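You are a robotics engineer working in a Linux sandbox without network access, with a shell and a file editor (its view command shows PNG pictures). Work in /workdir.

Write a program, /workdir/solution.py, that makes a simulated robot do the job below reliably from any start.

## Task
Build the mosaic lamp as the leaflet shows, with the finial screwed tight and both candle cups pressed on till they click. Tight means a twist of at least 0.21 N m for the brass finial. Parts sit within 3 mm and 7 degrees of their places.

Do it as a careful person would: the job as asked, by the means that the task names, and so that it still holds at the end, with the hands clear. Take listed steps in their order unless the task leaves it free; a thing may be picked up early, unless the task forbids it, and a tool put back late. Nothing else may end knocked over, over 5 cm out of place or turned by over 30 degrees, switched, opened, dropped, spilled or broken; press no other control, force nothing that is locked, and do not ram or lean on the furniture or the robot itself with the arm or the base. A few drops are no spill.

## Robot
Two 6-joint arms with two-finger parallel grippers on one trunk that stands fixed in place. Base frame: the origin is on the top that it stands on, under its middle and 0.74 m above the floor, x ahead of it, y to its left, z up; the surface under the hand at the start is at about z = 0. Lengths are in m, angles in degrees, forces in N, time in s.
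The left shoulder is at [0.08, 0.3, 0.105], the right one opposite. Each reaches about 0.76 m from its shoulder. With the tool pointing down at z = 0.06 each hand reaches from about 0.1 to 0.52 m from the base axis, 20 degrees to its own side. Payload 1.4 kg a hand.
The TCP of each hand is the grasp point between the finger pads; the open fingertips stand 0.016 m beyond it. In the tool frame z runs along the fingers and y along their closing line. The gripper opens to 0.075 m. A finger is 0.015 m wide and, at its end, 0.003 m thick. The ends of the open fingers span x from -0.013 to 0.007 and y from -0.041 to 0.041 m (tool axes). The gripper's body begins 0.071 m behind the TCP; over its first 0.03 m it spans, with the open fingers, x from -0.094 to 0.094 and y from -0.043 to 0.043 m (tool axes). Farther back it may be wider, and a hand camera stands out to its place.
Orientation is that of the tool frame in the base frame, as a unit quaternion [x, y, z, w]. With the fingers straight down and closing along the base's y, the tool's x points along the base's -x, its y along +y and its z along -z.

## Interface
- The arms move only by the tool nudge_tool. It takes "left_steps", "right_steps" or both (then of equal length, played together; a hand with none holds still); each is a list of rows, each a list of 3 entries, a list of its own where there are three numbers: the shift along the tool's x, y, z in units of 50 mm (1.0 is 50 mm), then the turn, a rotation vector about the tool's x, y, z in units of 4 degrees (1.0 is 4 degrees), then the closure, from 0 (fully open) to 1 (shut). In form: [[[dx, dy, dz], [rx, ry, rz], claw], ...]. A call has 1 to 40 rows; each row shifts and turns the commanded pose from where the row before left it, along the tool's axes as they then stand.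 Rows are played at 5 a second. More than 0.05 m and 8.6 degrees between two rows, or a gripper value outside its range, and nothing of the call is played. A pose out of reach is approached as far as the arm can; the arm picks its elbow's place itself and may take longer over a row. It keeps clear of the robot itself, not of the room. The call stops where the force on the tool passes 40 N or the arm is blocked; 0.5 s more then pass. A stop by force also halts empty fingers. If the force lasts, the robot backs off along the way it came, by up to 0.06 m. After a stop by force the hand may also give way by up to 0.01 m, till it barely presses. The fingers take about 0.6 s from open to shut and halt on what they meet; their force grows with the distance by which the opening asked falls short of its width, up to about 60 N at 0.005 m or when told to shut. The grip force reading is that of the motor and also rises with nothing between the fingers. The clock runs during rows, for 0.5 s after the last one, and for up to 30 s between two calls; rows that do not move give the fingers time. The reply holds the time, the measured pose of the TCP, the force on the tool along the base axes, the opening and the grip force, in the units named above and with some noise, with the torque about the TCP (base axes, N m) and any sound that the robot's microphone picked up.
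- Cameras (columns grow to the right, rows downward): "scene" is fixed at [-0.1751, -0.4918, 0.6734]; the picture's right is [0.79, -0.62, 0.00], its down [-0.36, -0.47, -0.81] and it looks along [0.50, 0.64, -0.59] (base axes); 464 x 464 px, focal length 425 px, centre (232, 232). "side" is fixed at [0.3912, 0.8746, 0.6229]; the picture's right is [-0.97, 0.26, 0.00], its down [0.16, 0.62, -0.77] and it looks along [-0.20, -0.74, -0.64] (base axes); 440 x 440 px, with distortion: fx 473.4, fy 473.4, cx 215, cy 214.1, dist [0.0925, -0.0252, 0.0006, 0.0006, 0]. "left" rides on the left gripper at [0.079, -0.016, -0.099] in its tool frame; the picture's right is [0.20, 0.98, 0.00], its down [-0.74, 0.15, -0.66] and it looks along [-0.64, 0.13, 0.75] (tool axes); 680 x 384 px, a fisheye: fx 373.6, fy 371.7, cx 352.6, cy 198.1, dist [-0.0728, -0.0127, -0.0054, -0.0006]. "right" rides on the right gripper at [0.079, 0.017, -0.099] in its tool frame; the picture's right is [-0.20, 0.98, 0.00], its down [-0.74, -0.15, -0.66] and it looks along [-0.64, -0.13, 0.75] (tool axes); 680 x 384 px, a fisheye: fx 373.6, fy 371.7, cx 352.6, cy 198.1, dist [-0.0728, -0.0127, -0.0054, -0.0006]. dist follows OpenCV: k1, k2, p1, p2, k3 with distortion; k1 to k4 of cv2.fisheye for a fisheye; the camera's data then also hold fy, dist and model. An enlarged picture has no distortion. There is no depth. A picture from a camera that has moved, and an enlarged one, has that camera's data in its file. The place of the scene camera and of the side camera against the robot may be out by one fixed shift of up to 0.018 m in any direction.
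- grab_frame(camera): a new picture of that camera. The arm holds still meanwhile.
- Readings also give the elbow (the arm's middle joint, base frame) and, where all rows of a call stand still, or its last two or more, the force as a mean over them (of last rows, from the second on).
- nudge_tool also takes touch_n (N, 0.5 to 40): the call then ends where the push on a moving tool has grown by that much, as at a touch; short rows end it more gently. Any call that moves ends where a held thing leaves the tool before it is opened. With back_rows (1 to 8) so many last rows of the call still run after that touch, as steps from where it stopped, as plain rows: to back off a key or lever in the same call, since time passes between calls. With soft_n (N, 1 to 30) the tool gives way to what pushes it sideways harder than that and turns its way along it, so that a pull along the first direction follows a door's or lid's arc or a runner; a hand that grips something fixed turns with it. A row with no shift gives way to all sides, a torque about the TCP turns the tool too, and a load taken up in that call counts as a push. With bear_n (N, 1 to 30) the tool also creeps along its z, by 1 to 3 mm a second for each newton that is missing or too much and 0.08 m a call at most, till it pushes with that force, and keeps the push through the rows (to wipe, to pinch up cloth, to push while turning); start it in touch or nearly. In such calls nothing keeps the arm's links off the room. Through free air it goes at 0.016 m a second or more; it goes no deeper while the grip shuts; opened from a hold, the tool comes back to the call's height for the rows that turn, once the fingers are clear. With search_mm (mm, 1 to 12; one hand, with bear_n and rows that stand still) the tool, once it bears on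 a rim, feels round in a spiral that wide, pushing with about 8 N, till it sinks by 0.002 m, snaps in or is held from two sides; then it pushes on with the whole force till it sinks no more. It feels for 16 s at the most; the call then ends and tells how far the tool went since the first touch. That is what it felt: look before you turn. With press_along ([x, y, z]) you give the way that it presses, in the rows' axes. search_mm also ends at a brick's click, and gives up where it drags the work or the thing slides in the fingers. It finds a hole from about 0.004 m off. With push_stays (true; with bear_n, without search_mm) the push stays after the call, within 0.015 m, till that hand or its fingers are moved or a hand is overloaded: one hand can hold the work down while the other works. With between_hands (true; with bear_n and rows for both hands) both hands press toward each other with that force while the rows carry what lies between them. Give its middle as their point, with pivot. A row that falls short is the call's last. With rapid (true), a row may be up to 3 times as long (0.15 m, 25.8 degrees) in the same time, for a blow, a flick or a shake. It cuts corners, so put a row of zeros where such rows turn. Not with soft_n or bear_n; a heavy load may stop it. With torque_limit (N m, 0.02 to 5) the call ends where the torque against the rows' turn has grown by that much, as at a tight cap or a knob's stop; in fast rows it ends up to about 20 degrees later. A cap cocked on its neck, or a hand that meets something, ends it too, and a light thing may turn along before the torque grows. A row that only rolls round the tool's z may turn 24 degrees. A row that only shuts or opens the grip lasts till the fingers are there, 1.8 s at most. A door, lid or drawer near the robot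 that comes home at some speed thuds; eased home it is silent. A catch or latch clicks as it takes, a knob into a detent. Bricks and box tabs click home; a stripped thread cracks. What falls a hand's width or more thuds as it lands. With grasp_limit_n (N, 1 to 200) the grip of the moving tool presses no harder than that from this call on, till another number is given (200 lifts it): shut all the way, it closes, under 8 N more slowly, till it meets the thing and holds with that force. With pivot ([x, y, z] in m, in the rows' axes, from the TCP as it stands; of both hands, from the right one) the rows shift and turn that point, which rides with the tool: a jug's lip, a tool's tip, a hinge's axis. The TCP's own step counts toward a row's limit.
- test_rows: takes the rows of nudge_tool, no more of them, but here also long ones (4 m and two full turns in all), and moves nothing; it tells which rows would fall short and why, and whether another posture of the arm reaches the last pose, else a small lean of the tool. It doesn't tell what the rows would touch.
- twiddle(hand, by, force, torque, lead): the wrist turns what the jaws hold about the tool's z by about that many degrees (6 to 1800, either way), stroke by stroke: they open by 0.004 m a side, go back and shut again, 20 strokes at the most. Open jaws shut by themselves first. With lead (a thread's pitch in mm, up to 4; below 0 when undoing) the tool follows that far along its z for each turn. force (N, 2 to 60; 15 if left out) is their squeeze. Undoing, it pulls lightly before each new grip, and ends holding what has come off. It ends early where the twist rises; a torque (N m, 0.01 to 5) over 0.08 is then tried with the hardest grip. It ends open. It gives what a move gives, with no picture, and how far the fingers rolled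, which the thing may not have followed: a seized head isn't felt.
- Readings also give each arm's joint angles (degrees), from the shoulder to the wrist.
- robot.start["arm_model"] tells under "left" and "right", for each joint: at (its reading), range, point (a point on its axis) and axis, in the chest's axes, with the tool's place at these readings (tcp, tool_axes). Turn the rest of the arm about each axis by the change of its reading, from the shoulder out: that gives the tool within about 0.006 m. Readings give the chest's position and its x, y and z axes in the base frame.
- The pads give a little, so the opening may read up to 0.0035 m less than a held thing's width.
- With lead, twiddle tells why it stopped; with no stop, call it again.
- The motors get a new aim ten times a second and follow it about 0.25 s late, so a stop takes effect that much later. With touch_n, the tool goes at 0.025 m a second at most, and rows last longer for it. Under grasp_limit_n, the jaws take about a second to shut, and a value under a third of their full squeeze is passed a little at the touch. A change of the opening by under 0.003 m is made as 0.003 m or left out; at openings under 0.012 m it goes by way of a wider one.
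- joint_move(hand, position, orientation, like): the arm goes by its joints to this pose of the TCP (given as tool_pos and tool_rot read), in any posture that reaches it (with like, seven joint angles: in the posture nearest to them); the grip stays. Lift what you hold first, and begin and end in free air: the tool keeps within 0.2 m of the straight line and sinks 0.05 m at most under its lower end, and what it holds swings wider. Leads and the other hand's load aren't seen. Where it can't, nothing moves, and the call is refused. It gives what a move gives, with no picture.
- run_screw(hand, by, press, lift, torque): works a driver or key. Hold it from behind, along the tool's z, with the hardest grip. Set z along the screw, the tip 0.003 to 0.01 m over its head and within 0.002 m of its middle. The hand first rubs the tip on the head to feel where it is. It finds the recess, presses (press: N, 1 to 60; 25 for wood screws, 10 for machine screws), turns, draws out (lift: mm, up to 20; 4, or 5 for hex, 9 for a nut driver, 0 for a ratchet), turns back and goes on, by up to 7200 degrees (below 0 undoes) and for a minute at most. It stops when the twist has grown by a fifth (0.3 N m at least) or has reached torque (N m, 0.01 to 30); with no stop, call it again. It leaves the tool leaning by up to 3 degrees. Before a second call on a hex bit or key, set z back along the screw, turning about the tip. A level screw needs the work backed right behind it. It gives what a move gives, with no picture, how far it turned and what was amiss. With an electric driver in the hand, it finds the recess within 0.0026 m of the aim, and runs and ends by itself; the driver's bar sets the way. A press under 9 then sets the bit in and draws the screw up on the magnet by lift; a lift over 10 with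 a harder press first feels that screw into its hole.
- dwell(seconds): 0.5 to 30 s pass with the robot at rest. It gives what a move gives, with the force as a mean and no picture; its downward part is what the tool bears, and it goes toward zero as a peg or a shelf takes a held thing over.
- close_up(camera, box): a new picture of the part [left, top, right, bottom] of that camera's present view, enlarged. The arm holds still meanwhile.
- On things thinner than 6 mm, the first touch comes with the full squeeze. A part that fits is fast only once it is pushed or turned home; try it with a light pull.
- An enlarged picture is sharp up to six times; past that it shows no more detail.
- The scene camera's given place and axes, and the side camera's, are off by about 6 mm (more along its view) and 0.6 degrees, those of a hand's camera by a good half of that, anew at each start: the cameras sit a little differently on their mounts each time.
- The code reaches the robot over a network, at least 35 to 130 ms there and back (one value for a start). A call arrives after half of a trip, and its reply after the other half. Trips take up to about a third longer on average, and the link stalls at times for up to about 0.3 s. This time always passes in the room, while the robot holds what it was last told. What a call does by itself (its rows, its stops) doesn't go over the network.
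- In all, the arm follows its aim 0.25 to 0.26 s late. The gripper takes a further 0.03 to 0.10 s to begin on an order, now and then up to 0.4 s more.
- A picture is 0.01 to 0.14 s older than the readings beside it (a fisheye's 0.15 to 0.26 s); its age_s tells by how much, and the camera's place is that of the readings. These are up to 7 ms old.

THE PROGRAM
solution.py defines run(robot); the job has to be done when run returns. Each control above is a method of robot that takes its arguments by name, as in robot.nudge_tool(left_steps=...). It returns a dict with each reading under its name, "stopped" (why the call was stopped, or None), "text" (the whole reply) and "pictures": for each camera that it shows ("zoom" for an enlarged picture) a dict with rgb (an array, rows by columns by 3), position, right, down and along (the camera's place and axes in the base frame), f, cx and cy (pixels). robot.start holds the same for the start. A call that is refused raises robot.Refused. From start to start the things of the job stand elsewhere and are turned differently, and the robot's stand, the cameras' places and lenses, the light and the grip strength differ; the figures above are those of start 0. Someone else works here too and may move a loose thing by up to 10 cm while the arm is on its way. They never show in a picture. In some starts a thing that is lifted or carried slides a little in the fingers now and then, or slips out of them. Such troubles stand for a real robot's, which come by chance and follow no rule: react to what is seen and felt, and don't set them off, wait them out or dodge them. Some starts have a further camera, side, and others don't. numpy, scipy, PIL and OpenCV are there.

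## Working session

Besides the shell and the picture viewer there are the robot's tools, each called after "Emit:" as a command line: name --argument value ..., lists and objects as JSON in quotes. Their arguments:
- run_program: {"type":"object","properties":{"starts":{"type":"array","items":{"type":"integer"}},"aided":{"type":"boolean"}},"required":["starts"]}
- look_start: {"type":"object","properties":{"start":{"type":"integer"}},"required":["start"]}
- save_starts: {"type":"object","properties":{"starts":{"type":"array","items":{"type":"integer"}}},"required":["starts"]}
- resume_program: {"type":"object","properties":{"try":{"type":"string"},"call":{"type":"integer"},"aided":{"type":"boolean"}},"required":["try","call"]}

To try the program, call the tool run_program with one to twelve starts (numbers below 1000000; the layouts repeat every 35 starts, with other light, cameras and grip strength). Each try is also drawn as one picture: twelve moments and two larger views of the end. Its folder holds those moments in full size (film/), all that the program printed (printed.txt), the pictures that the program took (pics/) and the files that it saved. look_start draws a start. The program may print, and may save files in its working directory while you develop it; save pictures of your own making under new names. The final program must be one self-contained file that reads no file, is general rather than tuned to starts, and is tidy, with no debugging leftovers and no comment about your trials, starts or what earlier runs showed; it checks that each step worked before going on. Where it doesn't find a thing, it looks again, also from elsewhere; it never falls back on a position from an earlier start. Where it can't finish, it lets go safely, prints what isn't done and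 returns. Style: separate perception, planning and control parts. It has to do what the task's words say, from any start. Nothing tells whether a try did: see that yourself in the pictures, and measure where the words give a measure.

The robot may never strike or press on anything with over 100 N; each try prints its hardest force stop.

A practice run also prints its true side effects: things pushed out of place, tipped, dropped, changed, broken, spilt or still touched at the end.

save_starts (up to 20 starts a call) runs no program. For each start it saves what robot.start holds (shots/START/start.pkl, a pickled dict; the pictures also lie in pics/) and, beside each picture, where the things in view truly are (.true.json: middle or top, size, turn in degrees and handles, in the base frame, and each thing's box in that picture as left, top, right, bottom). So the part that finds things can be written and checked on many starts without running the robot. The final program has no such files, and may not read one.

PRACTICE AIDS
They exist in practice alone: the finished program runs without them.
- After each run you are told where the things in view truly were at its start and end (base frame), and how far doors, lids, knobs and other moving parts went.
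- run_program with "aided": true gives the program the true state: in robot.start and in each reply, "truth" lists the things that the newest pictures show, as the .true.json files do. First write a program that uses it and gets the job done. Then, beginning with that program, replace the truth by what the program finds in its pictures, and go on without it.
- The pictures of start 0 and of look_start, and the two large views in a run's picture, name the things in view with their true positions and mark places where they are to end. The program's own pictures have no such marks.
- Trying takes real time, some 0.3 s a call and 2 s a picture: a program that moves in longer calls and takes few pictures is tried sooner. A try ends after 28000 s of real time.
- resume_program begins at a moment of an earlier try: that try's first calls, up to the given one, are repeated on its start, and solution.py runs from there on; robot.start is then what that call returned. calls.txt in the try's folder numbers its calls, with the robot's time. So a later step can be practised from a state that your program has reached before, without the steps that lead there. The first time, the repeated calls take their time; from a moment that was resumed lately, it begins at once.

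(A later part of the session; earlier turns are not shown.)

View /workdir/runs/020_start1030/film.png

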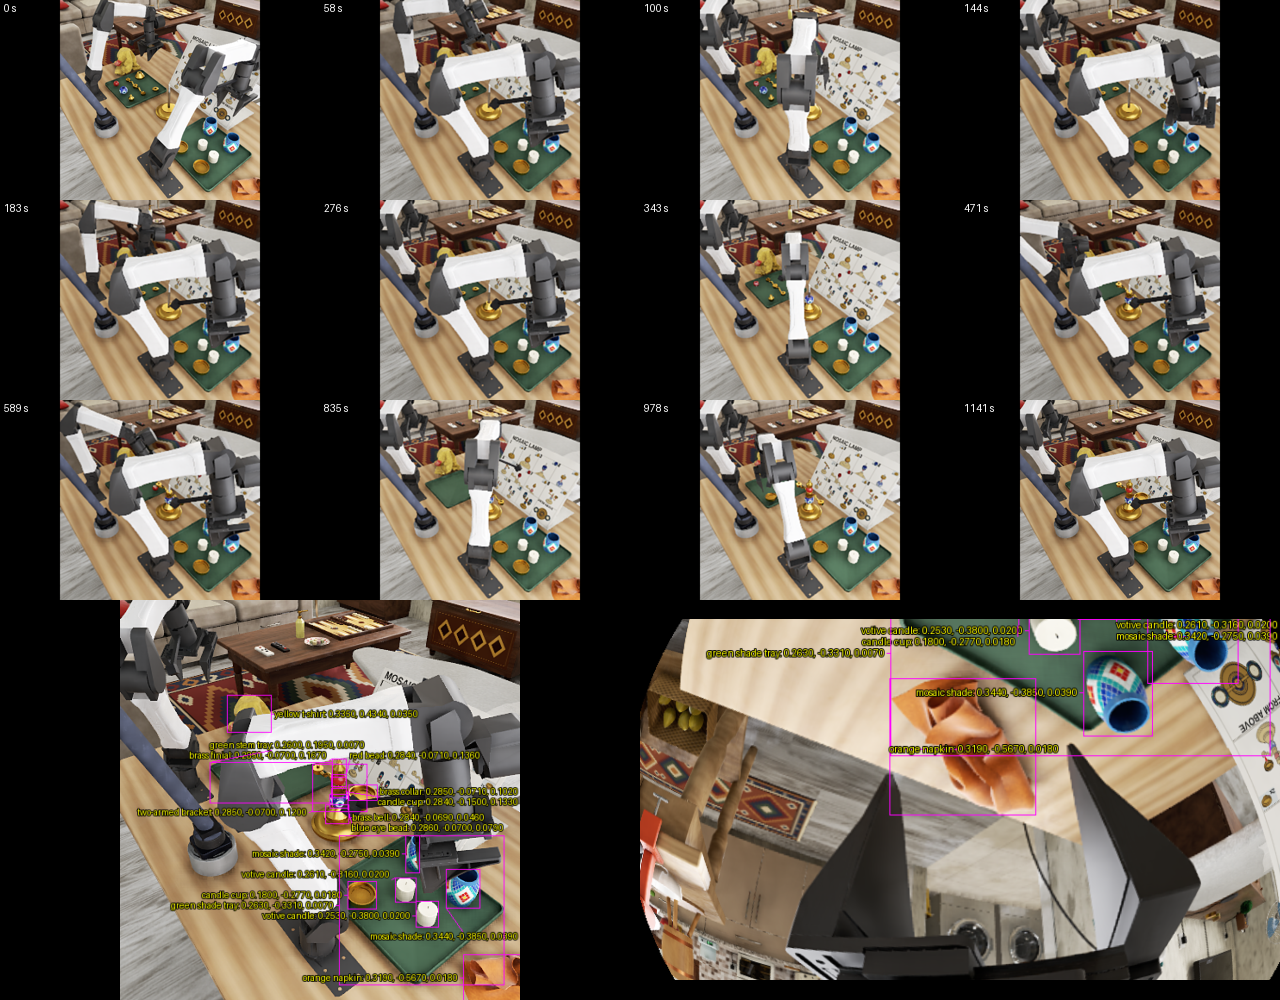

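```bash
cd /workdir && cat src/50_plan.py
```

```text
# ======================================================================================
# Planning: what goes where, how it is held, and the way there
# ======================================================================================

@dataclass(frozen=True)
class Hold:
    """How a kind of part is held, in mm above its bottom, and how hard, in N."""
    width: float
    pinch: float      # where the pads touch it
    tips: float       # how low the fingertips go
    force: float


HOLDS = {"bell": Hold(56, 5.5, 1.5, 30), "blue bead": Hold(42, 17, 7, 25),
         "collar": Hold(34, 6, 1.5, 25), "bracket": Hold(27, 8, 2, 40),
         "red bead": Hold(31, 12, 4, 25), "finial": Hold(28, 11, 2.5, 22),
         "cup": Hold(56, 21, 12, 40), "candle": Hold(36, 23, 14, 12),
         "shade": Hold(58, 34, 24, 12)}


@dataclass(frozen=True)
class Step:
    """A step of the leaflet.  Its part goes on the base part, in whose frame (mm) its bottom
    first meets the base at height `entry` and comes to rest at height `seat`."""
    part: int
    base: int
    entry: float
    seat: float
    x: float = 0.0

    @property
    def base_step(self):
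        return next((step for step in STEPS if step.part == self.base), None)

    @property
    def rise(self):
        return (self.entry - self.seat) * MM

    @property
    def hover(self):
        """How far over its seat the part is held for the camera to see both it and the base."""
        return self.rise + (0.015 if KINDS[self.base] == "foot" else 0.027)


KINDS = ("foot", "bell", "blue bead", "collar", "bracket", "red bead", "finial",
         "cup", "cup", "candle", "candle", "shade", "shade")
STEPS = (Step(1, 0, 159, 29), Step(2, 0, 159, 61), Step(3, 0, 159, 95), Step(4, 0, 159, 107),
         Step(5, 0, 159, 123), Step(6, 0, 159, 147),
         Step(7, 4, 21.5, 12, -PEG_X), Step(8, 4, 21.5, 12, PEG_X),
         Step(9, 7, 20, 16), Step(10, 8, 20, 16), Step(11, 7, 48, 20), Step(12, 8, 48, 20))

# Postures of the left arm, in degrees; the right arm mirrors them.
SURVEY = ((-50, -10, 0, -5, 10, 0), (-65, -40, 30, -15, 20, -110), (-20, -35, 25, -15, 30, -105),
          (35, 10, -20, -10, 20, -110), (-35, 5, -10, -20, -30, 95), (45, -25, 10, -10, -10, 105),
          (45, -30, 20, -25, -25, 110))
PARKED = (45, -25, 10, -5, 0, 0)
ELBOW_BENT = -52 * DEG            # planned poses stay this far from a stretched arm
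PICK_HOVER, SET_HOVER = 0.055, 0.025
CLOSE_VIEW, WIDE_VIEW = 0.085, 0.17               # how far the TCP is from what is looked at
TILTS = np.arange(-35, 36, 5) * DEG
ANY_TILTS = (TILTS, np.arange(-50, 61, 5) * DEG, np.arange(-90, 91, 5) * DEG)
PRESSING_TILTS = np.array([11, 14, 17]) * DEG     # these put the wrist right above the part
HEADINGS = np.arange(-180, 180, 10) * DEG
SIDES = unit(np.array([side for side in product((-1.0, 0, 1), repeat=3) if any(side)]))


def posture(hand, degrees):
    mirror = 1 if hand == "left" else -1
    return np.array(degrees) * DEG * [mirror, 1, 1, 1, mirror, mirror]


def tilts_for(kind):
    return PRESSING_TILTS if kind in ("finial", "cup") else TILTS


def clear_opening(kind):
    return min(HOLDS[kind].width * MM + 0.014, OPEN)


def leaning(tilt, heading):
    """The axes of a tool that points down.  With tilt above 0 its camera is low."""
    return Rotation.from_euler("yz", [np.pi - tilt, heading]).as_matrix()


def grasp(kind, tilt, heading):
    """The tool's pose in an upright part's frame."""
    hold, turn = HOLDS[kind], leaning(tilt, heading)
    pad_x, slant = -2.0 if tilt < 0 else 0.0, min(abs(tilt), 40 * DEG)
    corner = (7 + pad_x) * np.sin(slant)
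    pad = np.array([pad_x, 0, 16 - (hold.pinch - hold.tips - corner) / np.cos(slant)])
    return pose((UP * hold.pinch - turn @ pad) * MM, turn)


def beside_fingertips(tool, opening):
    """Points on a level arc at each fingertip."""
    tips, across = apply(tool, UP * 16 * MM), tool[:3, 1] * (opening / 2 + 2 * MM)
    return np.array([tips + side * apply(pose(turn=UP * angle), across)
                     for side in (-1, 1) for angle in np.arange(-30, 31, 10) * DEG])


class Body:
    """The room that a hand takes up, with what it carries: convex pieces in the tool's frame."""

    def __init__(self, opening, load=None):
        half = opening / 2 / MM
        levels = ((16, 3), (3, 5), (-12, 7.3), (-30, 15), (-49, 23), (-60, 23))
        pieces = [[(x, side * (half + y), z) for z, thick in pair
                   for x in (7.5, 0.82 * z - 20.5) for y in (0, thick)]
                  for pair in pairwise(levels) for side in (-1, 1)]
        pieces += [list(product(*box)) for box in (
            ((-94, 9), (-half - 34, half + 34), (-58, -78)), ((-94, 4), (-45, 45), (-78, -110)),
            ((-80, -8), (-36, 36), (-110, -200)), ((-10, 75), (-22, 22), (-108, -128)),
            ((68, 102), (-34, 34), (-90, -128)))]
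        pieces = [np.array(piece) * MM for piece in pieces]
        self.bulk = np.vstack(pieces[6:])
        if load is not None:
            pieces.append(load)
        self.corners = np.vstack(pieces)
        self.bounds = np.array([(piece @ SIDES.T).max(0) for piece in pieces])

    def distances(self, tool, points):
        """How far the fingertips, and all the rest, are from the nearest point."""
        local = apply(inverse(tool), points)
        near = (abs(local - local.clip(self.corners.min(0), self.corners.max(0))) < 0.04).all(1)
        gaps = ((local[near] @ SIDES.T)[:, None] - self.bounds).max(2).min(0, initial=0.04)
        return gaps[:4].min(), gaps[4:].min()


def solid_points(kind, with_core):
    """Points that fill out a part, in its frame; its core is the round body that is grasped."""
    points = SHAPES[kind].hull
    if kind == "foot":
        extra = product((-4, 4), (-4, 4), range(30, 160, 6))
    elif kind == "bracket":
        extra = [(side * x, y, np.interp(x, (22, 33, 42, 58), (12, 24, 24, 10)))
                 for side in (-1, 1) for x in range(14, 68, 4) for y in (-4, 4)]
    else:
        extra = [(0, 0, SHAPES[kind].height / MM)]
    points = np.vstack([points, np.array(list(extra)) * MM])
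    if not with_core:
        points = points[np.hypot(*points[:, :2].T) > SHAPES[kind].solids[0].radius + 3 * MM]
    return points[np.unique((points / (4 * MM)).round(), axis=0, return_index=True)[1]]


def parked_arm(hand):
    """Points on an arm and its hand where it parks."""
    joints = posture(hand, PARKED)
    return np.vstack([*(link_balls(hand, joints)[:, None] + 1.5 * LINK_RADIUS * SIDES),
                      apply(tool_pose(hand, joints), 1.2 * Body(OPEN).corners)])


def raised(hand, joints, height):
    """The joints with the TCP raised to this height, the fingers pointing outward as far as
    that takes."""
    tool, _, axes = arm_chain(hand, joints)
    tool[2, 3] = max(tool[2, 3], height)
    for _ in range(24):
        found = joints_for(hand, tool)
        if found is None or found[2] < min(ELBOW_BENT, joints[2]) - 5 * DEG:
            excess = 5 * DEG
        else:
            excess = found[3] - max(JOINT_HIGH[3] - 2 * DEG, joints[3])
        if excess < 0.05 * DEG:
            return np.clip(found, JOINT_LOW + DEG, JOINT_HIGH - DEG)
        tool = moved(tool, 0, -0.7 * excess * axes[3])
    return joints


class Room:
    """What an arm has to keep clear of: the parts, the robot's own bases and mast, the other
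    arm where it parks, and whatever else may stand beyond the parts, like the leaflet."""

    def __init__(self, scene, to_grasp=None):
        self.estimate = scene.estimate
        ring = np.array([(np.cos(a), np.sin(a), 0) for a in np.arange(0, 360, 20) * DEG])
        left, right = (apply(self.estimate.base(hand), ARM_BASE[hand]) * [1, 1, 0]
                       for hand in HANDS)
        posts = [centre + radius * ring + UP * z
                 for centre, radius, height in ((left, 0.06, 0.16), (right, 0.06, 0.16),
                                                ((left + right) / 2 - [0.06, 0, 0], 0.04, 0.5))
                 for z in np.arange(0, height, 0.025)]
        parts = [apply(scene.place(part), solid_points(part.kind, with_core=part is not to_grasp))
                 for part in scene.known()]
        things = posts + parts + scene.obstacles
        self.points = {hand: KDTree(np.vstack([*things, parked_arm(other)]))
                       for hand, other in zip(HANDS, HANDS[::-1])}
        self.outward = ring
        self.border = (np.reshape(scene.work_area, (-1, 3)) @ ring.T).max(0, initial=-1)

    def contains(self, point):
        """Whether a point lies among the parts or close by them."""
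        return (self.outward @ point < self.border + 0.04).all()

    def headroom(self, points):
        """How far the points stay above the trays and all that may stand beyond the parts."""
        beyond = points @ self.outward.T - self.border - 0.065
        ground = np.maximum(np.clip(1.4 * beyond.max(1), 0.014, 0.12),
                            np.clip(1.4 * beyond[:, 0], 0, 0.28) * (self.border[0] > 0))
        return (points[:, 2] - ground).min()

    def clearances(self, hand, joints, body):
        """How far the fingertips, and all the rest of the arm, are from the nearest thing."""
        tool, points = self.estimate.tool(hand, joints), self.points[hand]
        balls = apply(tool @ inverse(tool_pose(hand, joints)), link_balls(hand, joints))
        tips, rest = body.distances(tool, points.data)
        links = min(points.query(balls, distance_upper_bound=0.1)[0].min(), self.headroom(balls))
        return tips, min(rest, self.headroom(apply(tool, body.bulk)), links - LINK_RADIUS)

    def ease(self, hand, tool, lifts, body):
        """How well a hand can work straight above a pose; below 0 it can't, near 1 is best."""
        postures = [self.estimate.joints(hand, moved(tool, UP * lift)) for lift in lifts]
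        slack = min(joint_room(joints, ELBOW_BENT) for joints in postures) / DEG - 1
        if slack < 0:
            return -1.0
        tips, rest = np.min([self.clearances(hand, q, body) for q in postures], 0) / MM - (0.5, 2)
        if min(tips, rest) < 0:
            return -1.0
        return slack / (slack + 2) * tips / (tips + 1) * rest / (rest + 2)

    def route(self, hand, start, goal, body):
        """Joint waypoints up, across and down, no higher than is needed to pass well clear;
        None if there is no free way."""
        def gaps(postures):
            return np.array([min(self.clearances(hand, joints, body)) for joints in postures])

        at_ends, best, most = min(0.03, *gaps((start, goal)) - 2 * MM), None, -np.inf
        wanted = np.interp(np.arange(25), (0, 5, 19, 24), (at_ends, 0.03, 0.03, at_ends))
        low, high = (tool_pose(hand, end)[2, 3] for end in (start, goal))
        for height in max(low, high) + np.arange(0, 0.3, 0.025):
            up, down = ([raised(hand, end, z) for z in np.linspace(level, height, 5)]
                        for end, level in ((start, low), (goal, high)))
            across = gaps(np.linspace(up[-1], down[-1], 25))
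            spare = min(across - wanted)
            if spare > most and min(*across, *gaps(up + down)) > min(at_ends, 2 * MM):
                best, most = up + down[::-1], spare
            if most >= 0:
                break
        return best


@dataclass
class Plan:
    hand: str
    pick: np.ndarray      # the tool's pose when it takes the part
    place: np.ndarray     # and when the part is seated
    ease: float


def plan_transfers(room, kind, tilts, source, lift, target, rise):
    """The ways to lift a part off its source and to bring it down from `rise` above its
    target, with one of these tilts, the easiest first."""
    def picking_ease(tool):
        is_level = abs(tool[2, 1]) < 0.2 and apply(tool, body.corners)[:, 2].min() > ground
        return room.ease(hand, tool, (0, lift), body) if is_level else -1.0

    body, shape, plans = Body(clear_opening(kind)), SHAPES[kind], []
    ground = shape.lowest(source)
    for hand, tilt in product(HANDS, tilts):
        grasps = [grasp(kind, tilt, heading) for heading in HEADINGS]
        picks = np.array([picking_ease(source @ g) for g in grasps])
        if picks.max() < 0:
            continue
        places = np.array([room.ease(hand, target @ g, np.linspace(rise, 0, 3), body)
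                           for g in grasps])
        ease = np.outer(picks.clip(0), places.clip(0)) / (1 + 8 * (tilt - 12 * DEG) ** 2)
        if kind == "finial":
            ease *= min((places > 0.1).sum() / 18, 1)
        if shape.turn_period:
            ease[abs(wrap(np.subtract.outer(HEADINGS, HEADINGS), shape.turn_period)) > DEG] = 0
        for i, j in enumerate(ease.argmax(1)):
            if ease[i, j] > 0:
                plans.append(Plan(hand, source @ grasps[i], target @ grasps[j], ease[i, j]))
                plans[-1].dbg = (hand, round(tilt / DEG), round(picks[i], 2), round(places[j], 2))  #DEV
    return sorted(plans, key=lambda plan: -plan.ease)


def plan_setting_down(room, hand, kind, grip, spots):
    """Poses in which a hand can set down what it holds, one for each spot that allows it, the
    easiest first.  Where the hand cannot lean enough, the part is left to tip upright, or else
    is laid down so that it can be grasped from nearer its top."""
    def stance(degrees):
        lean = turn_between(-grip[2, :3], UP)
        bearing = np.arctan2(-lean[0], lean[1])
        return shape.lying(degrees * DEG, bearing) @ pose(turn=-UP * bearing)

    def easiest(spot, stances):
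        turned = [moved(spot, 0, UP * yaw)
                  for yaw in np.arange(0, 2 * np.pi, shape.turn_period or 10 * DEG)]
        eases = [min(room.ease(hand, at @ each @ inverse(grip), (2 * MM, SET_HOVER), body)
                     for each in stances) for at in turned]
        return max(eases), turned[np.argmax(eases)] @ stances[0]

    shape = SHAPES[kind]
    body = Body(clear_opening(kind), apply(grip, shape.hull))
    for tilts in ([0], [10], [20], [28], [85, 120], [70], [100], [55]):
        choices = [easiest(spot, [stance(tilt) for tilt in tilts]) for spot in spots]
        if any(ease > 0 for ease, _ in choices):
            break
    return [at for ease, at in sorted(choices, key=lambda choice: -choice[0]) if ease > 0]


def plan_views(room, point, distance):
    """Hands and postures that look at a point from three sides, the easiest first."""
    body, views = Body(OPEN), []
    for hand, tilt, heading in product(HANDS, (0, 15 * DEG, 30 * DEG), HEADINGS[::2]):
        tool = pose(point, leaning(tilt, heading)) @ pose((0.4 * distance - 0.044, 0, -distance))
        ease = room.ease(hand, tool, (0, -0.015), body) * (1 if tilt else 0.5)
        views.append((ease, heading, hand, tool))
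    taken = []
    for ease, heading, hand, tool in sorted(views, key=lambda view: -view[0]):
        is_new = all(abs(wrap(heading - other)) > 30 * DEG for other in taken)
        if ease > 0.1 and is_new and len(taken) < 3:
            taken.append(heading)
            yield hand, room.estimate.joints(hand, tool)


def plan_search(room, first_hand, last_seen):
    """Hands and postures that look the table over: first where a part was last seen, then
    all round, and then at one spot after the other from several sides."""
    if last_seen is not None:
        yield from plan_views(room, last_seen * [1, 1, 0], WIDE_VIEW)
    for hand, degrees in product(sorted(HANDS, key=lambda hand: hand != first_hand), SURVEY):
        joints = posture(hand, np.add(degrees, (8, 0, 0, 0, 0, 0)))
        if min(room.clearances(hand, joints, Body(OPEN))) > 0.01:
            yield hand, joints
    for y, x in product(np.arange(-0.56, 0.57, 0.14), np.arange(0.1, 0.6, 0.12)):
        if room.contains((x, y, 0)):
            yield from plan_views(room, (x, y, 0), WIDE_VIEW)


def turning_range(room, hand, target, grip, rise, opening):
    """The least and the greatest yaw to which a hand can turn a part that it holds at target."""
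    def limit(way):
        for yaw in way * np.arange(0, 240, 5) * DEG:
            tool = moved(target, 0, UP * (yaw + way * 5 * DEG)) @ inverse(grip)
            if room.ease(hand, tool, (0, rise), body) < 0.1:
                break
        return yaw

    body = Body(opening)
    return limit(-1), limit(1)
```

```bash
cd /workdir && cat src/60_control.py src/65_skills.py; cat tools/build.py; ls dev
```

```text
# ======================================================================================
# Control: one arm
# ======================================================================================

class Trouble(Exception):
    """Something did not go as planned."""


class NoWay(Trouble):
    """An arm cannot get to where it was to go, and has not set out."""


class DeadEnd(Exception):
    """The job cannot be finished."""


class Arm:
    """Moves one arm by true poses.  `pose` is that of the held part, or else of the tool."""
    FRICTION_LAG = np.array([0.15, 0.2, 0.2, 0.12, 0.22, 0.2]) * DEG
    STIFFNESS = np.array([80.0, 80, 80, 10, 10, 10])

    def __init__(self, robot, hand, estimate, reply):
        self.robot, self.hand, self.estimate = robot, hand, estimate
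        self.lens = Picture(robot.start["pictures"][hand])
        self.heard = ""
        self.note(reply)
        self.command, self.aim = tool_pose(hand, self.joints), self.joints
        self.trim, self.trend = np.zeros(6), np.zeros(6)
        self.closure = 0.0
        self.part, self.grip = None, np.eye(4)
        self.view, self.frame, self.has_moved = None, None, True

    def call(self, control, **arguments):
        try:
            return getattr(self.robot, control)(**arguments)
        except self.robot.Refused as refusal:
            raise Trouble(f"the robot refused a call: {refusal}") from refusal

    def note(self, reply):
        """Takes in a reply's readings; the tool's pose refines the coarser joint angles."""
        read = {key[len(self.hand) + 1:]: value for key, value in reply.items()
                if key.startswith(self.hand + "_")}
        signs = [-1, 1, 1, 1, 1, 1] if self.hand == "left" else [1, 1, 1, 1, -1, -1]
        joints = (np.delete(read["joint angles"], 2) - [0, 0, 90, 90, 90, 0]) * signs * DEG
        tool = pose(read["tool_pos"], Rotation.from_quat(read["tool_rot"]).as_matrix())
        weights = np.array([5, 5, 5, 0.7, 0.7, 0.7])
        self.joints = joints + np.linalg.lstsq(
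            np.vstack([weights[:, None] * jacobian(self.hand, joints), np.eye(6)]),
            np.r_[weights * difference(tool, tool_pose(self.hand, joints)), np.zeros(6)])[0]
        self.opening = read["opening"]
        self.force, self.moment = np.array(read["contact_force"]), np.array(read["moment"])
        self.heard += reply["text"]

    @property
    def tool(self):
        return self.estimate.tool(self.hand, self.joints, self.view)

    @property
    def pose(self):
        return self.tool @ self.grip

    def reaches(self, goal):
        joints = self.estimate.joints(self.hand, goal @ inverse(self.grip), self.view)
        return joint_room(joints) > -1.5 * DEG

    def joints_at(self, goal):
        if not self.reaches(goal):
            raise Trouble(f"a pose is out of the {self.hand} arm's reach")
        return self.estimate.joints(self.hand, goal @ inverse(self.grip), self.view)

    def rows_through(self, poses, longest=1.0):
        """Rows that take the commanded pose through these poses, each with the pose that it
        leads to.  The robot takes a row to the nearest 0.1 mm and 0.01 degrees."""
        command = self.command
        for goal in poses:
            pieces = np.inf
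            while pieces > 1:
                shift, turn = difference(inverse(command) @ goal, np.eye(4)).reshape(2, 3)
                pieces = 1 + max(length(shift) / 0.049, length(turn) / (8.5 * DEG)) // longest
                shift, degrees = (shift / pieces).round(4), (turn / pieces / DEG).round(2)
                command = command @ pose(shift, degrees * DEG)
                yield [(shift / 0.05).tolist(), (degrees / 4).tolist(), self.closure], command

    def clears_body(self, tool, height):
        """Whether the hand can come down to a pose from this height above it and keep clear
        of the robot's own body, with a little to spare."""
        inward = (ARM_BASE[self.hand] - tool[:3, 3]) * [1, 1, 0]
        if length(inward) > 0.24:
            return True
        down = [self.estimate.joints(self.hand, moved(tool, 6 * MM * unit(inward) + UP * lift))
                for lift in np.linspace(height, -2 * MM, 4)]
        path = [*np.linspace(self.aim, down[0], 5)[1:-1], *down]
        rows = [row for row, _ in self.rows_through([tool_pose(self.hand, q) for q in path], 100)]
        return "body" not in self.call("test_rows", **{self.hand + "_steps": rows})["text"]

    def play(self, path, pushes=None, **options):
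        """Sends a row for each set of joint angles, allowing for friction and for the push
        (force and torque at `pose`) that each row is to exert.  Tells whether all rows ran."""
        commands, self.has_moved = [], True
        for joints, push in zip(path, np.zeros((len(path), 6)) if pushes is None else pushes):
            self.trend = np.clip(self.trend + (joints - self.aim) / (0.2 * DEG), -1, 1)
            self.aim = joints
            reach = lever(tool_pose(self.hand, joints)[:3, :3] @ self.grip[:3, 3])
            strain = push @ reach @ jacobian(self.hand, joints) / self.STIFFNESS
            joints = joints + self.trim + self.FRICTION_LAG * self.trend + strain
            commands.append(tool_pose(self.hand, np.clip(joints, JOINT_LOW, JOINT_HIGH)))
        rows = self.rows_through(commands)
        while batch := list(islice(rows, 40)):
            options[self.hand + "_steps"] = [row for row, _ in batch]
            reply = self.call("nudge_tool", **options)
            self.note(reply)
            self.command = batch[-1][1]
            dev_move(self, reply)  #DEV
            if reply["stopped"] or "out of reach" in reply["text"]:
                self.command, self.aim = tool_pose(self.hand, self.joints), self.joints
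                if self.part and "left the tool" in reply["text"]:
                    self.part.last_place = self.pose[:3, 3]
                    self.part, self.grip = None, np.eye(4)
                    raise Trouble("the part slipped out of the fingers")
                return False
        return True

    def follow(self, waypoints, stride):
        """Goes through joint waypoints by up to `stride` a row, starting and ending gently."""
        dense = np.vstack([np.linspace(a, b, 20) for a, b in pairwise([self.aim, *waypoints])])
        tools = [tool_pose(self.hand, joints) for joints in dense]
        steps = np.array([difference(a, b) for a, b in zip(tools, tools[:1] + tools)])
        rows = np.cumsum(np.maximum(np.linalg.norm(steps[:, :3], axis=1) / stride,
                                    np.linalg.norm(steps[:, 3:], axis=1) / (7.3 * DEG)))
        paces = np.r_[0.4, np.ones(max(int(np.ceil(rows[-1] - 1.1)), 0)), 0.5, 0.2]
        marks = np.cumsum(paces) / paces.sum() * rows[-1]
        if not self.play(np.array([np.interp(marks, rows, angles) for angles in dense.T]).T):
            raise Trouble(f"the {self.hand} arm was stopped on its way")

    def glide(self, goal, stride=0.012):
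        """Goes straight to a pose."""
        start = self.estimate.tool(self.hand, self.aim, self.view) @ self.grip
        way = difference(goal, start)
        self.follow([self.joints_at(moved(start, share * way[:3], share * way[3:]))
                     for share in np.linspace(0.1, 1, 10)], stride)

    def rise(self, height):
        """Goes straight up, by this height or as far as the arm can."""
        for lift in np.arange(height, 0, -5 * MM):
            goal = moved(self.pose, UP * lift)
            if self.reaches(goal):
                return self.glide(goal)

    def sink(self, goal, steps):
        """Comes down to a pose in free air by small steps, making up what the soft joints lack."""
        for height in np.arange(steps)[::-1] * 3 * MM:
            self.glide(moved(goal, UP * height))
            self.trim = np.clip(self.trim + 0.5 * (self.aim - self.joints), -2 * DEG, 2 * DEG)

    def rest(self):
        """Waits till the arm stands still."""
        for _ in range(4):
            before = self.joints
            self.play([self.aim])
            if abs(self.joints - before).max() < 0.12 * DEG:
                break

    def open(self, opening):
        self.closure = 1 - opening / OPEN
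        self.play([self.aim] * 2)

    def release(self):
        opening, self.part, self.grip = clear_opening(self.part.kind), None, np.eye(4)
        self.open(opening)

    def shut(self, force):
        self.closure = 1.0
        self.play([self.aim] * 3, grasp_limit_n=force)

    def sees(self, points):
        """Whether the points are near the camera and in its view."""
        seen = apply(inverse(self.tool @ self.estimate.mount(self.hand)), points)
        return self.lens.shows(seen).mean() > 0.7 and length(seen.mean(0)) < 0.3

    def look(self, points=None):
        """Takes a picture; given points in the room, an enlarged one of them where that helps."""
        if self.has_moved:
            self.rest()
            self.frame = None
            self.view, self.has_moved = self.estimate.new_view(self.hand, self.joints), False
        box = None if points is None else self.lens.box_round(
            apply(inverse(self.estimate.camera(self.view)), points))
        if box:
            data = self.call("close_up", camera=self.hand, box=box)["pictures"]["zoom"]
        else:
            self.frame = self.frame or self.call("grab_frame", camera=self.hand)
            data = self.frame["pictures"][self.hand]
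        tool = inverse(self.estimate.mount(self.hand))
        shapes = [(gripper_shape(self.opening), tool)]
        if self.part:
            shapes.append((self.part.shape, tool @ self.grip))
        return Look(Picture(data), self.view, shapes)


# ======================================================================================
# Control: joining a held part to the lamp
# ======================================================================================

SEATED = 1.2 * MM
LOOSE_HEIGHT = {"finial": 9 * MM, "cup": 6.8 * MM}    # over its seat, when just set on
THREAD_LENGTH, THREAD_PITCH = 7.6 * MM, 1.25 * MM
TIGHTENING_TWIST = 1.45 * 0.21                        # N m: what is asked, with a margin


def height_over(arm, target):
    return arm.pose[2, 3] - target[2, 3]


def under_part(arm, target):
    """The target, shifted to right under the held part."""
    return moved(target, (arm.pose - target)[:3, 3] * [1, 1, 0])


def lower(arm, target):
    """Lowers the held part till it is at the target or meets something; gives its height."""
    stroke, aim = 9 * MM, np.inf
    while SEATED < height_over(arm, target) < aim + 3.5 * MM:
        aim = max(height_over(arm, target) - stroke, -2.5 * MM)
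        arm.glide(moved(target, UP * aim), stroke / 3)
        stroke = 14 * MM
    dev_say("lowered", difference(arm.pose, target) * DEV_UNITS, arm.force)  #DEV
    return height_over(arm, target)


def draw_off(arm, height):
    """Lifts the held part by light pulls; tells whether it came along all the way."""
    start = arm.pose
    while (risen := height_over(arm, start)) < height - 3 * MM:
        arm.glide(moved(start, UP * (risen + 7 * MM)), 3 * MM)
        dev_say("drawn", difference(arm.pose, start) * DEV_UNITS, arm.force)  #DEV
        if height_over(arm, start) < risen + 3 * MM:
            arm.glide(moved(start, UP * risen))
            return False
    return True


def trial_offsets(is_round):
    """Shifts and turns by which to try a part that catches, the smallest first."""
    for radius, count in ((0, 1), (1.6 * MM, 6), (3.2 * MM, 9)):
        for i in range(count):
            angle = 2 * np.pi * i / count
            for twist in [0] if is_round else (0, 6, -6) if count == 1 else [(0, 5, -5)[i % 3]]:
                yield radius * np.array([np.cos(angle), np.sin(angle), 0]), UP * twist * DEG


def slide_on(arm, target):
    """Slides the held part down to the target.  Where it catches, it is lifted a little
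    and set down again, each time somewhat aside."""
    height = lower(arm, target)
    for trial, offset in enumerate(trial_offsets(not arm.part.shape.turn_period)):
        if height < SEATED * min(1 + trial / 4, 2):
            return
        aside = moved(target, *offset)
        arm.glide(moved(aside, UP * (height + 4 * MM)), 3 * MM)
        arm.glide(moved(aside, UP * max(height - 5 * MM, -2.5 * MM)), 3 * MM)
        dev_say("pecked", offset[0][:2] / MM, difference(arm.pose, target) * DEV_UNITS, arm.force)  #DEV
        if height_over(arm, target) < height - 2 * MM:
            lower(arm, aside)
        height = height_over(arm, target)
    if height > 2 * SEATED:
        raise Trouble(f"the {arm.part.kind} does not go down")


def press_home(arm, target):
    """Presses a cup that sits on its peg harder and harder, till it clicks."""
    def press(forces):
        joints = arm.joints_at(moved(target, UP * height_over(arm, target)))
        arm.play([joints] * len(forces), np.outer(forces, (0, 0, -1, 0, 0, 0)))
        dev_say("press", forces[-1], difference(arm.pose, target) * DEV_UNITS, arm.force, dev_truth("cup", target))  #DEV
        return "snap" in arm.heard or "click" in arm.heard

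    target = under_part(arm, target)
    for force in range(6, 28, 3):
        if press([force - 2, force - 1, force]):
            break
        if force >= 15 and height_over(arm, target) > LOOSE_HEIGHT["cup"]:
            break
    if not press(np.linspace(force, 0, 5)[1:]):
        raise Trouble("the cup did not click")


class Screwing:
    """Screws down the held finial, which sits on its thread, by strokes between two yaws."""

    def __init__(self, arm, target, yaws):
        self.arm, self.target = arm, under_part(arm, target)
        self.last_yaw, self.first_yaw = yaws
        self.yaw, self.height = 0.0, height_over(arm, target)

    def turn(self, yaw, step=7 * DEG, push=0.0, **options):
        """Turns the hand about the stem; tells whether it got all the way."""
        yaws = np.linspace(self.yaw, yaw, 2 + int(abs(yaw - self.yaw) / step))[1:]
        poses = [moved(self.target, UP * self.height, UP * angle) for angle in yaws]
        arrived = self.arm.play([self.arm.joints_at(at) for at in poses],
                                np.tile((0, 0, -push, 0, 0, 0), (len(poses), 1)), **options)
        middle = (self.yaw + yaw) / 2
        self.yaw = yaw if arrived else middle + wrap(self.yaw_as_read() - middle)
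        return arrived

    def yaw_as_read(self):
        return yaw_of(inverse(self.target) @ self.arm.pose)

    def relax(self):
        """Takes the strain off the finial."""
        self.turn(self.yaw + wrap(self.yaw_as_read() - self.yaw))

    def swing_back(self, yaw):
        self.arm.open(HOLDS["finial"].width * MM + 0.01)
        self.turn(yaw)

    def run_down(self):
        """Turns the finial with a light grip till it meets its seat."""
        stroke = (self.first_yaw - self.last_yaw) / (2 * np.pi)
        self.turn(self.first_yaw, push=1)
        for _ in range(int((THREAD_LENGTH / THREAD_PITCH + 3) / stroke)):
            self.arm.shut(HOLDS["finial"].force)
            is_free = self.turn(self.last_yaw, push=2, torque_limit=0.12)
            dev_say("turned", is_free, self.height / MM, difference(self.arm.pose, self.target)[:3] / MM, self.arm.moment[2], self.arm.opening, dev_truth("finial", self.target))  #DEV
            if height_over(self.arm, self.target) > LOOSE_HEIGHT["finial"] + SEATED:
                raise Trouble("the finial does not take its thread")
            sunk = THREAD_PITCH * (self.first_yaw - self.yaw) / (2 * np.pi)
            self.height = max(min(self.height, THREAD_LENGTH) - sunk, 0)
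            if not is_free and (self.height < 1.5 * MM or sunk < 0.1 * MM):
                return
            self.swing_back(self.first_yaw)
        raise Trouble("the finial does not come to its seat")

    def twists(self, count):
        """Turns on by small steps, and gives the twist that is read after each."""
        for _ in range(count):
            self.turn(self.yaw - 3 * DEG, 1.1 * DEG, push=2 * (self.arm.closure == 1))
            dev_say("twist", self.arm.moment[2], wrap(self.yaw_as_read() - self.yaw) / DEG, self.arm.opening, dev_truth("finial", self.target)[3:], dev_truth("bracket", self.target)[3:], dev_truth("foot", self.target))  #DEV
            yield self.arm.moment[2]

    def tighten(self):
        """Draws the finial tight with a hard grip, allowing for the wrist's own friction."""
        steps = min(int((self.first_yaw - self.last_yaw) / (3 * DEG)), 26)
        for force in (48, 60, 60):
            self.swing_back((self.first_yaw + self.last_yaw + 3 * DEG * steps) / 2)
            friction, twists = np.mean(list(self.twists(6))[1:]), []
            self.arm.shut(force)
            for twist in self.twists(steps - 6):
                twists.append(twist - friction)
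                if sum(twists[-3:]) / 3 > TIGHTENING_TWIST:
                    return self.relax()
            self.relax()
        raise Trouble("the finial does not draw tight")


"""build.py final | dev [extra.py] | resume RUN STEP extra.py"""
import sys,glob,pickle,zlib,base64
src=''.join(open(f).read() for f in sorted(glob.glob('/workdir/src/*.py'))); a=sys.argv[1:]
if a[0]=='final':
    out=''.join(l for l in src.splitlines(True) if '#DEV' not in l)
else:
    ck=None; extra=a[1:]
    if a[0]=='resume':
        n,b=pickle.load(open(f'/workdir/runs/{a[1]}/log.pkl','rb'))['ck'][int(a[2])]; ck=(int(a[2]),n,base64.b64encode(zlib.compress(b))); extra=a[3:]; print('resume at call',n)
    out=src+''.join(open(f).read() for f in extra)+f'\n_CK={ck!r}\n'+open('/workdir/dev/shim.py').read()
compile(out,'solution.py','exec'); open('/workdir/solution.py','w').write(out); print(len(out.splitlines()),'lines')
base0.py
e1.py
e2.py
e3.py
ed.py
final_candidate_1.py
fing.py
fitk.py
fits.py
lib.py
moves.py
prof.py
prof2.py
prof3.py
rect.py
say.sh
sfm.py
shim.py
survey.py
t_boot.py
t_brk.py
t_brk2.py
t_conf.py
t_cup.py
t_det.py
t_drift.py
t_end.py
t_fall.py
t_feas.py
t_grip.py
t_line.py
t_links.py
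t_lying.py
t_map.py
t_plan.py
t_probe.py
t_probe2.py
t_round.py
t_route.py
t_s.py
t_shade.py
t_shade2.py
t_surv.py
t_tight.py
t_tw.py
x_go.py
x_old.py
x_probe.py
x_screw.py
x_strip.py
x_tip.py
x_tipdata.py
x_tipgo.py
x_tiptest.py
```

```bash
cd /workdir && tail -60 runs/020_start1030/calls.txt | cut -c1-220
```

```text
525 1068.3 s nudge_tool
526 1068.4 s grab_frame
527 1069.2 s close_up
528 1071.5 s nudge_tool
529 1072.7 s nudge_tool
530 1074.0 s nudge_tool
531 1075.2 s nudge_tool
532 1076.9 s nudge_tool
533 1078.1 s nudge_tool
534 1079.3 s nudge_tool
535 1080.5 s nudge_tool
536 1081.7 s nudge_tool
537 1082.9 s nudge_tool
538 1084.3 s nudge_tool
539 1085.6 s nudge_tool
540 1087.4 s nudge_tool
541 1088.6 s nudge_tool
542 1089.4 s nudge_tool
543 1089.5 s close_up
544 1091.9 s test_rows
545 1093.9 s test_rows
546 1094.0 s test_rows
547 1096.0 s test_rows
548 1096.1 s test_rows
549 1097.8 s test_rows
550 1099.8 s test_rows
551 1099.9 s test_rows
552 1102.0 s test_rows
553 1102.1 s test_rows
554 1103.8 s test_rows
555 1105.8 s test_rows
556 1105.9 s test_rows
557 1107.9 s test_rows
558 1108.1 s test_rows
559 1109.7 s test_rows
560 1111.7 s test_rows
561 1111.8 s test_rows
562 1113.7 s test_rows
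563 1113.8 s test_rows
564 1115.5 s test_rows
565 1117.5 s test_rows
566 1117.6 s test_rows
567 1119.7 s test_rows
568 1119.8 s test_rows
569 1121.4 s test_rows
570 1123.4 s test_rows
571 1123.5 s test_rows
572 1125.5 s test_rows
573 1125.8 s test_rows
574 1127.3 s test_rows
575 1129.2 s test_rows
576 1129.4 s test_rows
577 1131.3 s test_rows
578 1131.4 s test_rows
579 1133.0 s test_rows
580 1134.9 s test_rows
581 1135.0 s test_rows
582 1136.9 s test_rows
583 1137.0 s test_rows
584 1141.1 s nudge_tool
```

```bash
cd /workdir && cat dev/shim.py dev/say.sh dev/x_old.py dev/x_go.py; cat src/10_geometry.py | sed -n 60,142p; python3 tools/build.py dev
```

```text
# ---------------- dev shim ----------------
import pickle as _pk, io as _io, time as _time, traceback as _tb, zlib as _zl, base64 as _b64
DEV_UNITS=np.array([1e3,1e3,1e3,57.3,57.3,57.3]); _D=dict(calls=[],ev=[],n=0,t=0.,ck={},quiet=True)
np.set_printoptions(precision=1,suppress=True,linewidth=200)
def dev_say(*a):
    s=f"[{_D['n']} {_D['t']:.0f}s] "+' '.join(f'{x:.4g}' if isinstance(x,float) else str(x) for x in a); _D['ev'].append(('say',_D['n'],s))
    if not _D['quiet']: print(s)
def dev_fit(look,name,fit,sur):
    o,px,n,way,st,w=fit.dbg[:6]
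    _D['ev'].append(('fit',getattr(look.picture,'call',-1),name,fit.score,fit.seen,sur,o.at(fit.pose)[0].astype(np.float32),w.astype(np.float16),fit.pose))
    if _D.get('live'): del fit.dbg
def dev_move(arm,reply):
    _D['ev'].append(('move',_D['n'],arm.hand,dict(cmd=arm.command,aim=arm.aim,q=arm.joints,trim=arm.trim,tool=arm.tool,grip=arm.grip,goal=arm.estimate.tool(arm.hand,arm.aim,arm.view))))
def dev_truth(kind,near):
    key={'blue bead':'blue eye','candle':'votive','shade':'mosaic shade'}.get(kind,kind)
    T=[t for t in (_D['calls'][-1][3].get('truth') or []) if key in t['name']]
    if not T: return ''
    t=min(T,key=lambda t:length(np.array(t['centre'])-near[:3,3])); return [round(t['centre'][0]*1e3),round(t['centre'][1]*1e3),round(t['foot_top_z'][0]*1e3),round(t['yaw']),t['tilt']]
def dev_scene(job):
    sc=job.scene; est=sc.estimate
    dev_say('scene',*[f"{p.kind}:{(sc.place(p)[:3,3]/MM) if p.mark else None}" for p in sc.parts],'yaws',*[yaw_of(sc.place(p))/DEG for p in sc.known() if p.shape.turn_period])
    for h in HANDS:
        x=est.values[est.arms[h]]; dev_say(h,'off',x[:6]/DEG,'base',x[12:15]/MM,x[15:18]/DEG,'mount',x[18:21]/MM)
class _P(_pk.Pickler):
    def persistent_id(s,o):
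        if isinstance(o,type) and globals().get(o.__name__) is o and o.__module__==Job.__module__: return o.__name__
        if isinstance(o,_Log): return '_robot'
class _U(_pk.Unpickler):
    def persistent_load(s,n): return _D['robot'] if n=='_robot' else globals()[n]
def dev_checkpoint(job,step):
    f=_io.BytesIO()
    for a in job.arms.values(): a.lens.rgb=None; a.heard=''; a.frame=None
    est=job.scene.estimate; S=est.spread; est.spread=None; _P(f).dump(job); est.spread=S
    _D['ck'][STEPS.index(step)]=(_D['n'],f.getvalue()); dev_say('== step',STEPS.index(step),KINDS[step.part],'real %.0f'%(_time.time()-_D['t0']))
_Pi=Picture.__init__
def _pinit(s,data): _Pi(s,data); s.call=_D['n']
Picture.__init__=_pinit
_KNOWN=('time','left','right_','right ','chest','every row')
class _Log:
    def __init__(s,r): s._r=r; s.start=r.start; s.Refused=r.Refused; _D['calls'].append((_D['n'],'start',{},s._slim(r.start)))
    def _slim(s,r): return {k:({c:{a:b for a,b in p.items() if a!='rgb'} for c,p in v.items()} if k=='pictures' else v) for k,v in r.items()}
    def __getattr__(s,name):
        def call(**k):
            _D['n']+=1
            try: r=getattr(s._r,name)(**k)
            except s.Refused as e: _D['calls'].append((_D['n'],name,k,{'refused':str(e)})); dev_say('REFUSED',name,str(e)); raise
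            _D['calls'].append((_D['n'],name,k,s._slim(r))); _D['t']=r.get('time',_D['t'])
            odd=[l for l in r['text'].split('\n') if l and not l.startswith(_KNOWN)]
            if odd and name not in('grab_frame','close_up'): dev_say('TEXT',' | '.join(odd)[:260])
            return r
        return call
_run=run
def run(robot):
    _D['t0']=_time.time(); _D['live']=True
    if _CK: _D['n']=_CK[1]
    _D['robot']=R=_Log(robot)
    try:
        if _CK:
            job=_U(_io.BytesIO(_zl.decompress(_b64.b64decode(_CK[2])))).load(); job.scene.estimate.improve(); dev_resume(job,_CK[0])
        else: _run(R)
    except Exception: dev_say('EXC',_tb.format_exc()[-700:])
    _pk.dump({k:_D[k] for k in('calls','ev','ck')},open('log.pkl','wb')); S=[e[2] for e in _D['ev'] if e[0]=='say']; open('say.txt','w').write('\n'.join(S)+'\n'); print(S[-1][-300:],'| real %.0f s'%(_time.time()-_D['t0']))
#!/bin/bash
# say.sh RUN [grep -v pattern]
grep -v "^ ${2:+\|$2}" /workdir/runs/$1/say.txt | sed 's/  */ /g; s/, /,/g; s/\[ /[/g; s/ \]/]/g; s/\. / /g; s/\.\]/]/g; s/ [0-9]*s\]/]/' | cut -c1-200

def dev_patch(job,k):
    sc=job.scene
    for p in sc.parts[:k+1]: p.built_in=True
    for a in job.arms.values(): a.has_moved=True
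    job.missed=set(); job.trusted={sc.foot}
    if not hasattr(sc.estimate,'certain'): sc.estimate.certain=sc.estimate.new_unknowns(np.full(6,1e-6))

def dev_resume(job,k):
    dev_patch(job,k)
    for step in STEPS[k:]:
        dev_checkpoint(job, step)
        job.carry_out(step)
    job.withdraw()
def covariance(shift, turn):
    return np.diag([shift] * 3 + [turn] * 3) ** 2


def lever(arm):
    """Maps a shift and turn about one point to the same motion about a point `arm` away."""
    result = np.eye(6)
    result[:3, 3:] = np.cross(arm, np.eye(3))
    return result


# Joint angles count from: upper arm upright, forearm ahead, fingers down.  Each link is
# the way to a joint from the one before, and that joint's axis.
ARM_BASE = {"left": np.array([0.06, 0.3, 0.105]), "right": np.array([0.06, -0.3, 0.105])}
LINKS = (((0, 0, 0), 2), ((0.02, 0, 0), 1), ((0, 0, 0.264), 1), ((0.245, 0, 0.06), 1),
         ((0, 0, -0.074), 0), ((0, 0, 0), 2))
FLANGE = pose((-0.044, 0, -0.1663), np.diag([-1.0, 1.0, -1.0]))
LINK_RADIUS = 0.047
JOINT_LOW = np.array([-148, -88, -88, -178, -88, -118]) * DEG
JOINT_HIGH = np.array([148, 118, 85, -2, 88, 118]) * DEG


def arm_chain(hand, joints):
    """The tool's pose, and a point on each joint's axis with that axis."""
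    frame, points, axes = pose(ARM_BASE[hand]), [], []
    for angle, (way, axis) in zip(joints, LINKS):
        frame = frame @ pose(way, np.eye(3)[axis] * angle)
        points.append(frame[:3, 3])
        axes.append(frame[:3, axis])
    return frame @ FLANGE, np.array(points), np.array(axes)


def tool_pose(hand, joints):
    return arm_chain(hand, joints)[0]


def jacobian(hand, joints):
    """The tool's shift and turn for each joint's turn (6 x 6)."""
    tool, points, axes = arm_chain(hand, joints)
    return np.vstack([np.cross(axes, tool[:3, 3] - points).T, axes.T])


def weight_levers(hand, joints):
    """The lever with which the hand's weight turns each joint."""
    tool, points, axes = arm_chain(hand, joints)
    return -np.cross(axes, apply(tool, (-0.04, 0, -0.085)) - points)[:, 2]


def link_balls(hand, joints):
    """The middles of balls of LINK_RADIUS that take up the elbow, forearm and wrist."""
    _, (_, shoulder, elbow, wrist, hub, _), axes = arm_chain(hand, joints)
    return np.vstack([np.linspace(shoulder, elbow, 7)[4:], np.linspace(elbow, wrist, 7)[1:],
                      hub + np.outer((0, 0.035, 0.07), axes[4])])


def joints_for(hand, tool):
    """The elbow-up joint angles for a tool pose, or None if it is too far away."""
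    wrist = tool @ inverse(FLANGE)
    x, y, z = wrist[:3, 3] - ARM_BASE[hand]
    swing = np.arctan2(y, x)
    rest = pose(turn=-swing * UP)[:3, :3] @ wrist[:3, :3]
    pitch = np.arctan2(rest[0, 2], rest[2, 2])
    upper, fore, drop = (length(LINKS[i][0]) for i in (2, 3, 4))
    out = np.hypot(x, y) - LINKS[1][0][0] + drop * np.sin(pitch)
    up = z + drop * np.cos(pitch)
    reach = np.hypot(out, up)
    if not 0.05 < reach < upper + fore - 0.002:
        return None
    shoulder = np.arctan2(out, up) - np.arccos(
        (upper ** 2 + reach ** 2 - fore ** 2) / (2 * upper * reach))
    forearm = np.arctan2(LINKS[3][0][2], LINKS[3][0][0]) - np.arctan2(
        up - upper * np.cos(shoulder), out - upper * np.sin(shoulder))
    return np.array([swing, shoulder, forearm - shoulder, pitch - forearm,
                     -np.arcsin(np.clip(rest[1, 2], -1, 1)), np.arctan2(rest[1, 0], rest[1, 1])])


def joint_room(joints, least_elbow=-np.pi):
    """How far the joint nearest to its end is from it; below 0 if out of reach."""
    if joints is None:
        return -np.pi
    return float(min(*(joints - JOINT_LOW), *(JOINT_HIGH - joints), joints[2] - least_elbow))


2346 lines
```

Emit:
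run_program --starts '[1030]' --aided true

```text
start 1030: the program ran to its end; ended at 1519 s after 785 calls; force stops 0; side effects: none; picture: runs/021_start1030/film.png
truly, at the start (base frame, m): brass bell middle [0.335, 0.27, 0.02], turned -90.0 degrees; blue eye bead middle [0.185, 0.19, 0.021], turned -90.0 degrees; brass collar middle [0.335, 0.11, 0.01], turned -90.0 degrees; two-armed bracket middle [0.26, 0.195, 0.016], turned -90.0 degrees; red bead middle [0.185, 0.275, 0.016], turned -90.0 degrees; votive candle middle [0.261, -0.316, 0.02], turned 26.0 degrees; mosaic shade middle [0.342, -0.275, 0.039], turned -89.0 degrees; votive candle middle [0.253, -0.38, 0.02], turned -69.0 degrees; mosaic shade middle [0.344, -0.385, 0.039], turned -89.0 degrees; brass finial middle [0.185, 0.11, 0.024], turned 90.0 degrees; candle cup middle [0.18, -0.277, 0.018], turned 91.0 degrees; candle cup middle [0.182, -0.387, 0.018], turned 91.0 degrees; yellow t-shirt middle [0.335, 0.434, 0.035], its own corners (two of the hem, then the upper outer ends) [[0.356, 0.344, 0.014], [0.369, 0.429, 0.002], [0.407, 0.504, 0.001], [0.245, 0.395, 0.004]], the middle of its top edge [0.294, 0.52, 0.004], 22% lying open; green shade tray middle [0.263, -0.331, 0.007], turned -89.0 degrees; green stem tray middle [0.26, 0.195, 0.007], turned -90.0 degrees; lamp leaflet middle [0.513, -0.105, 0.133], turned -91.0 degrees
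truly, at the end (base frame, m): brass bell middle [0.285, -0.071, 0.046], turned -169.0 degrees; blue eye bead middle [0.285, -0.07, 0.079], turned 119.0 degrees; brass collar middle [0.286, -0.07, 0.102], turned -61.0 degrees; two-armed bracket middle [0.285, -0.07, 0.12], turned -94.0 degrees; red bead middle [0.286, -0.069, 0.136], turned 153.0 degrees; votive candle middle [0.29, 0.011, 0.153], turned 50.0 degrees; mosaic shade middle [0.29, 0.01, 0.175], turned -55.0 degrees; votive candle middle [0.279, -0.149, 0.153], turned 34.0 degrees; mosaic shade middle [0.278, -0.15, 0.175], turned -69.0 degrees; brass finial middle [0.285, -0.07, 0.167], turned 41.0 degrees; candle cup middle [0.291, 0.01, 0.133], turned -156.0 degrees; candle cup middle [0.279, -0.15, 0.133], turned 140.0 degrees; green shade tray middle [0.263, -0.331, 0.007], turned -89.0 degrees; yellow t-shirt middle [0.335, 0.434, 0.035], its own corners (two of the hem, then the upper outer ends) [[0.356, 0.344, 0.014], [0.369, 0.429, 0.002], [0.407, 0.504, 0.001], [0.245, 0.395, 0.004]], the middle of its top edge [0.294, 0.52, 0.004], 22% lying open; orange napkin middle [0.319, -0.567, 0.018], its own corners [[0.327, -0.548, 0.001], [0.421, -0.593, 0.001], [0.231, -0.557, 0.04], [0.183, -0.553, 0.001]], 22% lying open; green stem tray middle [0.26, 0.195, 0.007], turned -90.0 degrees
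Attempt 1 at the bracket failed: the bracket does not rest in its place.
Attempt 2 at the bracket failed: the bracket is nowhere to be seen.
Attempt 1 at the red bead failed: the right arm was stopped on its way.
Attempt 1 at the cup failed: the cup does not sit in the fingers as it should.
Attempt 1 at the shade failed: the shade is not where it was.
The lamp is built.
[784 1513s] placed 1 [-0.5  0.1 -0.2  0.1 -0.1 -0. ] [290, 10, 140, -55, 0] | real 2874 s
```

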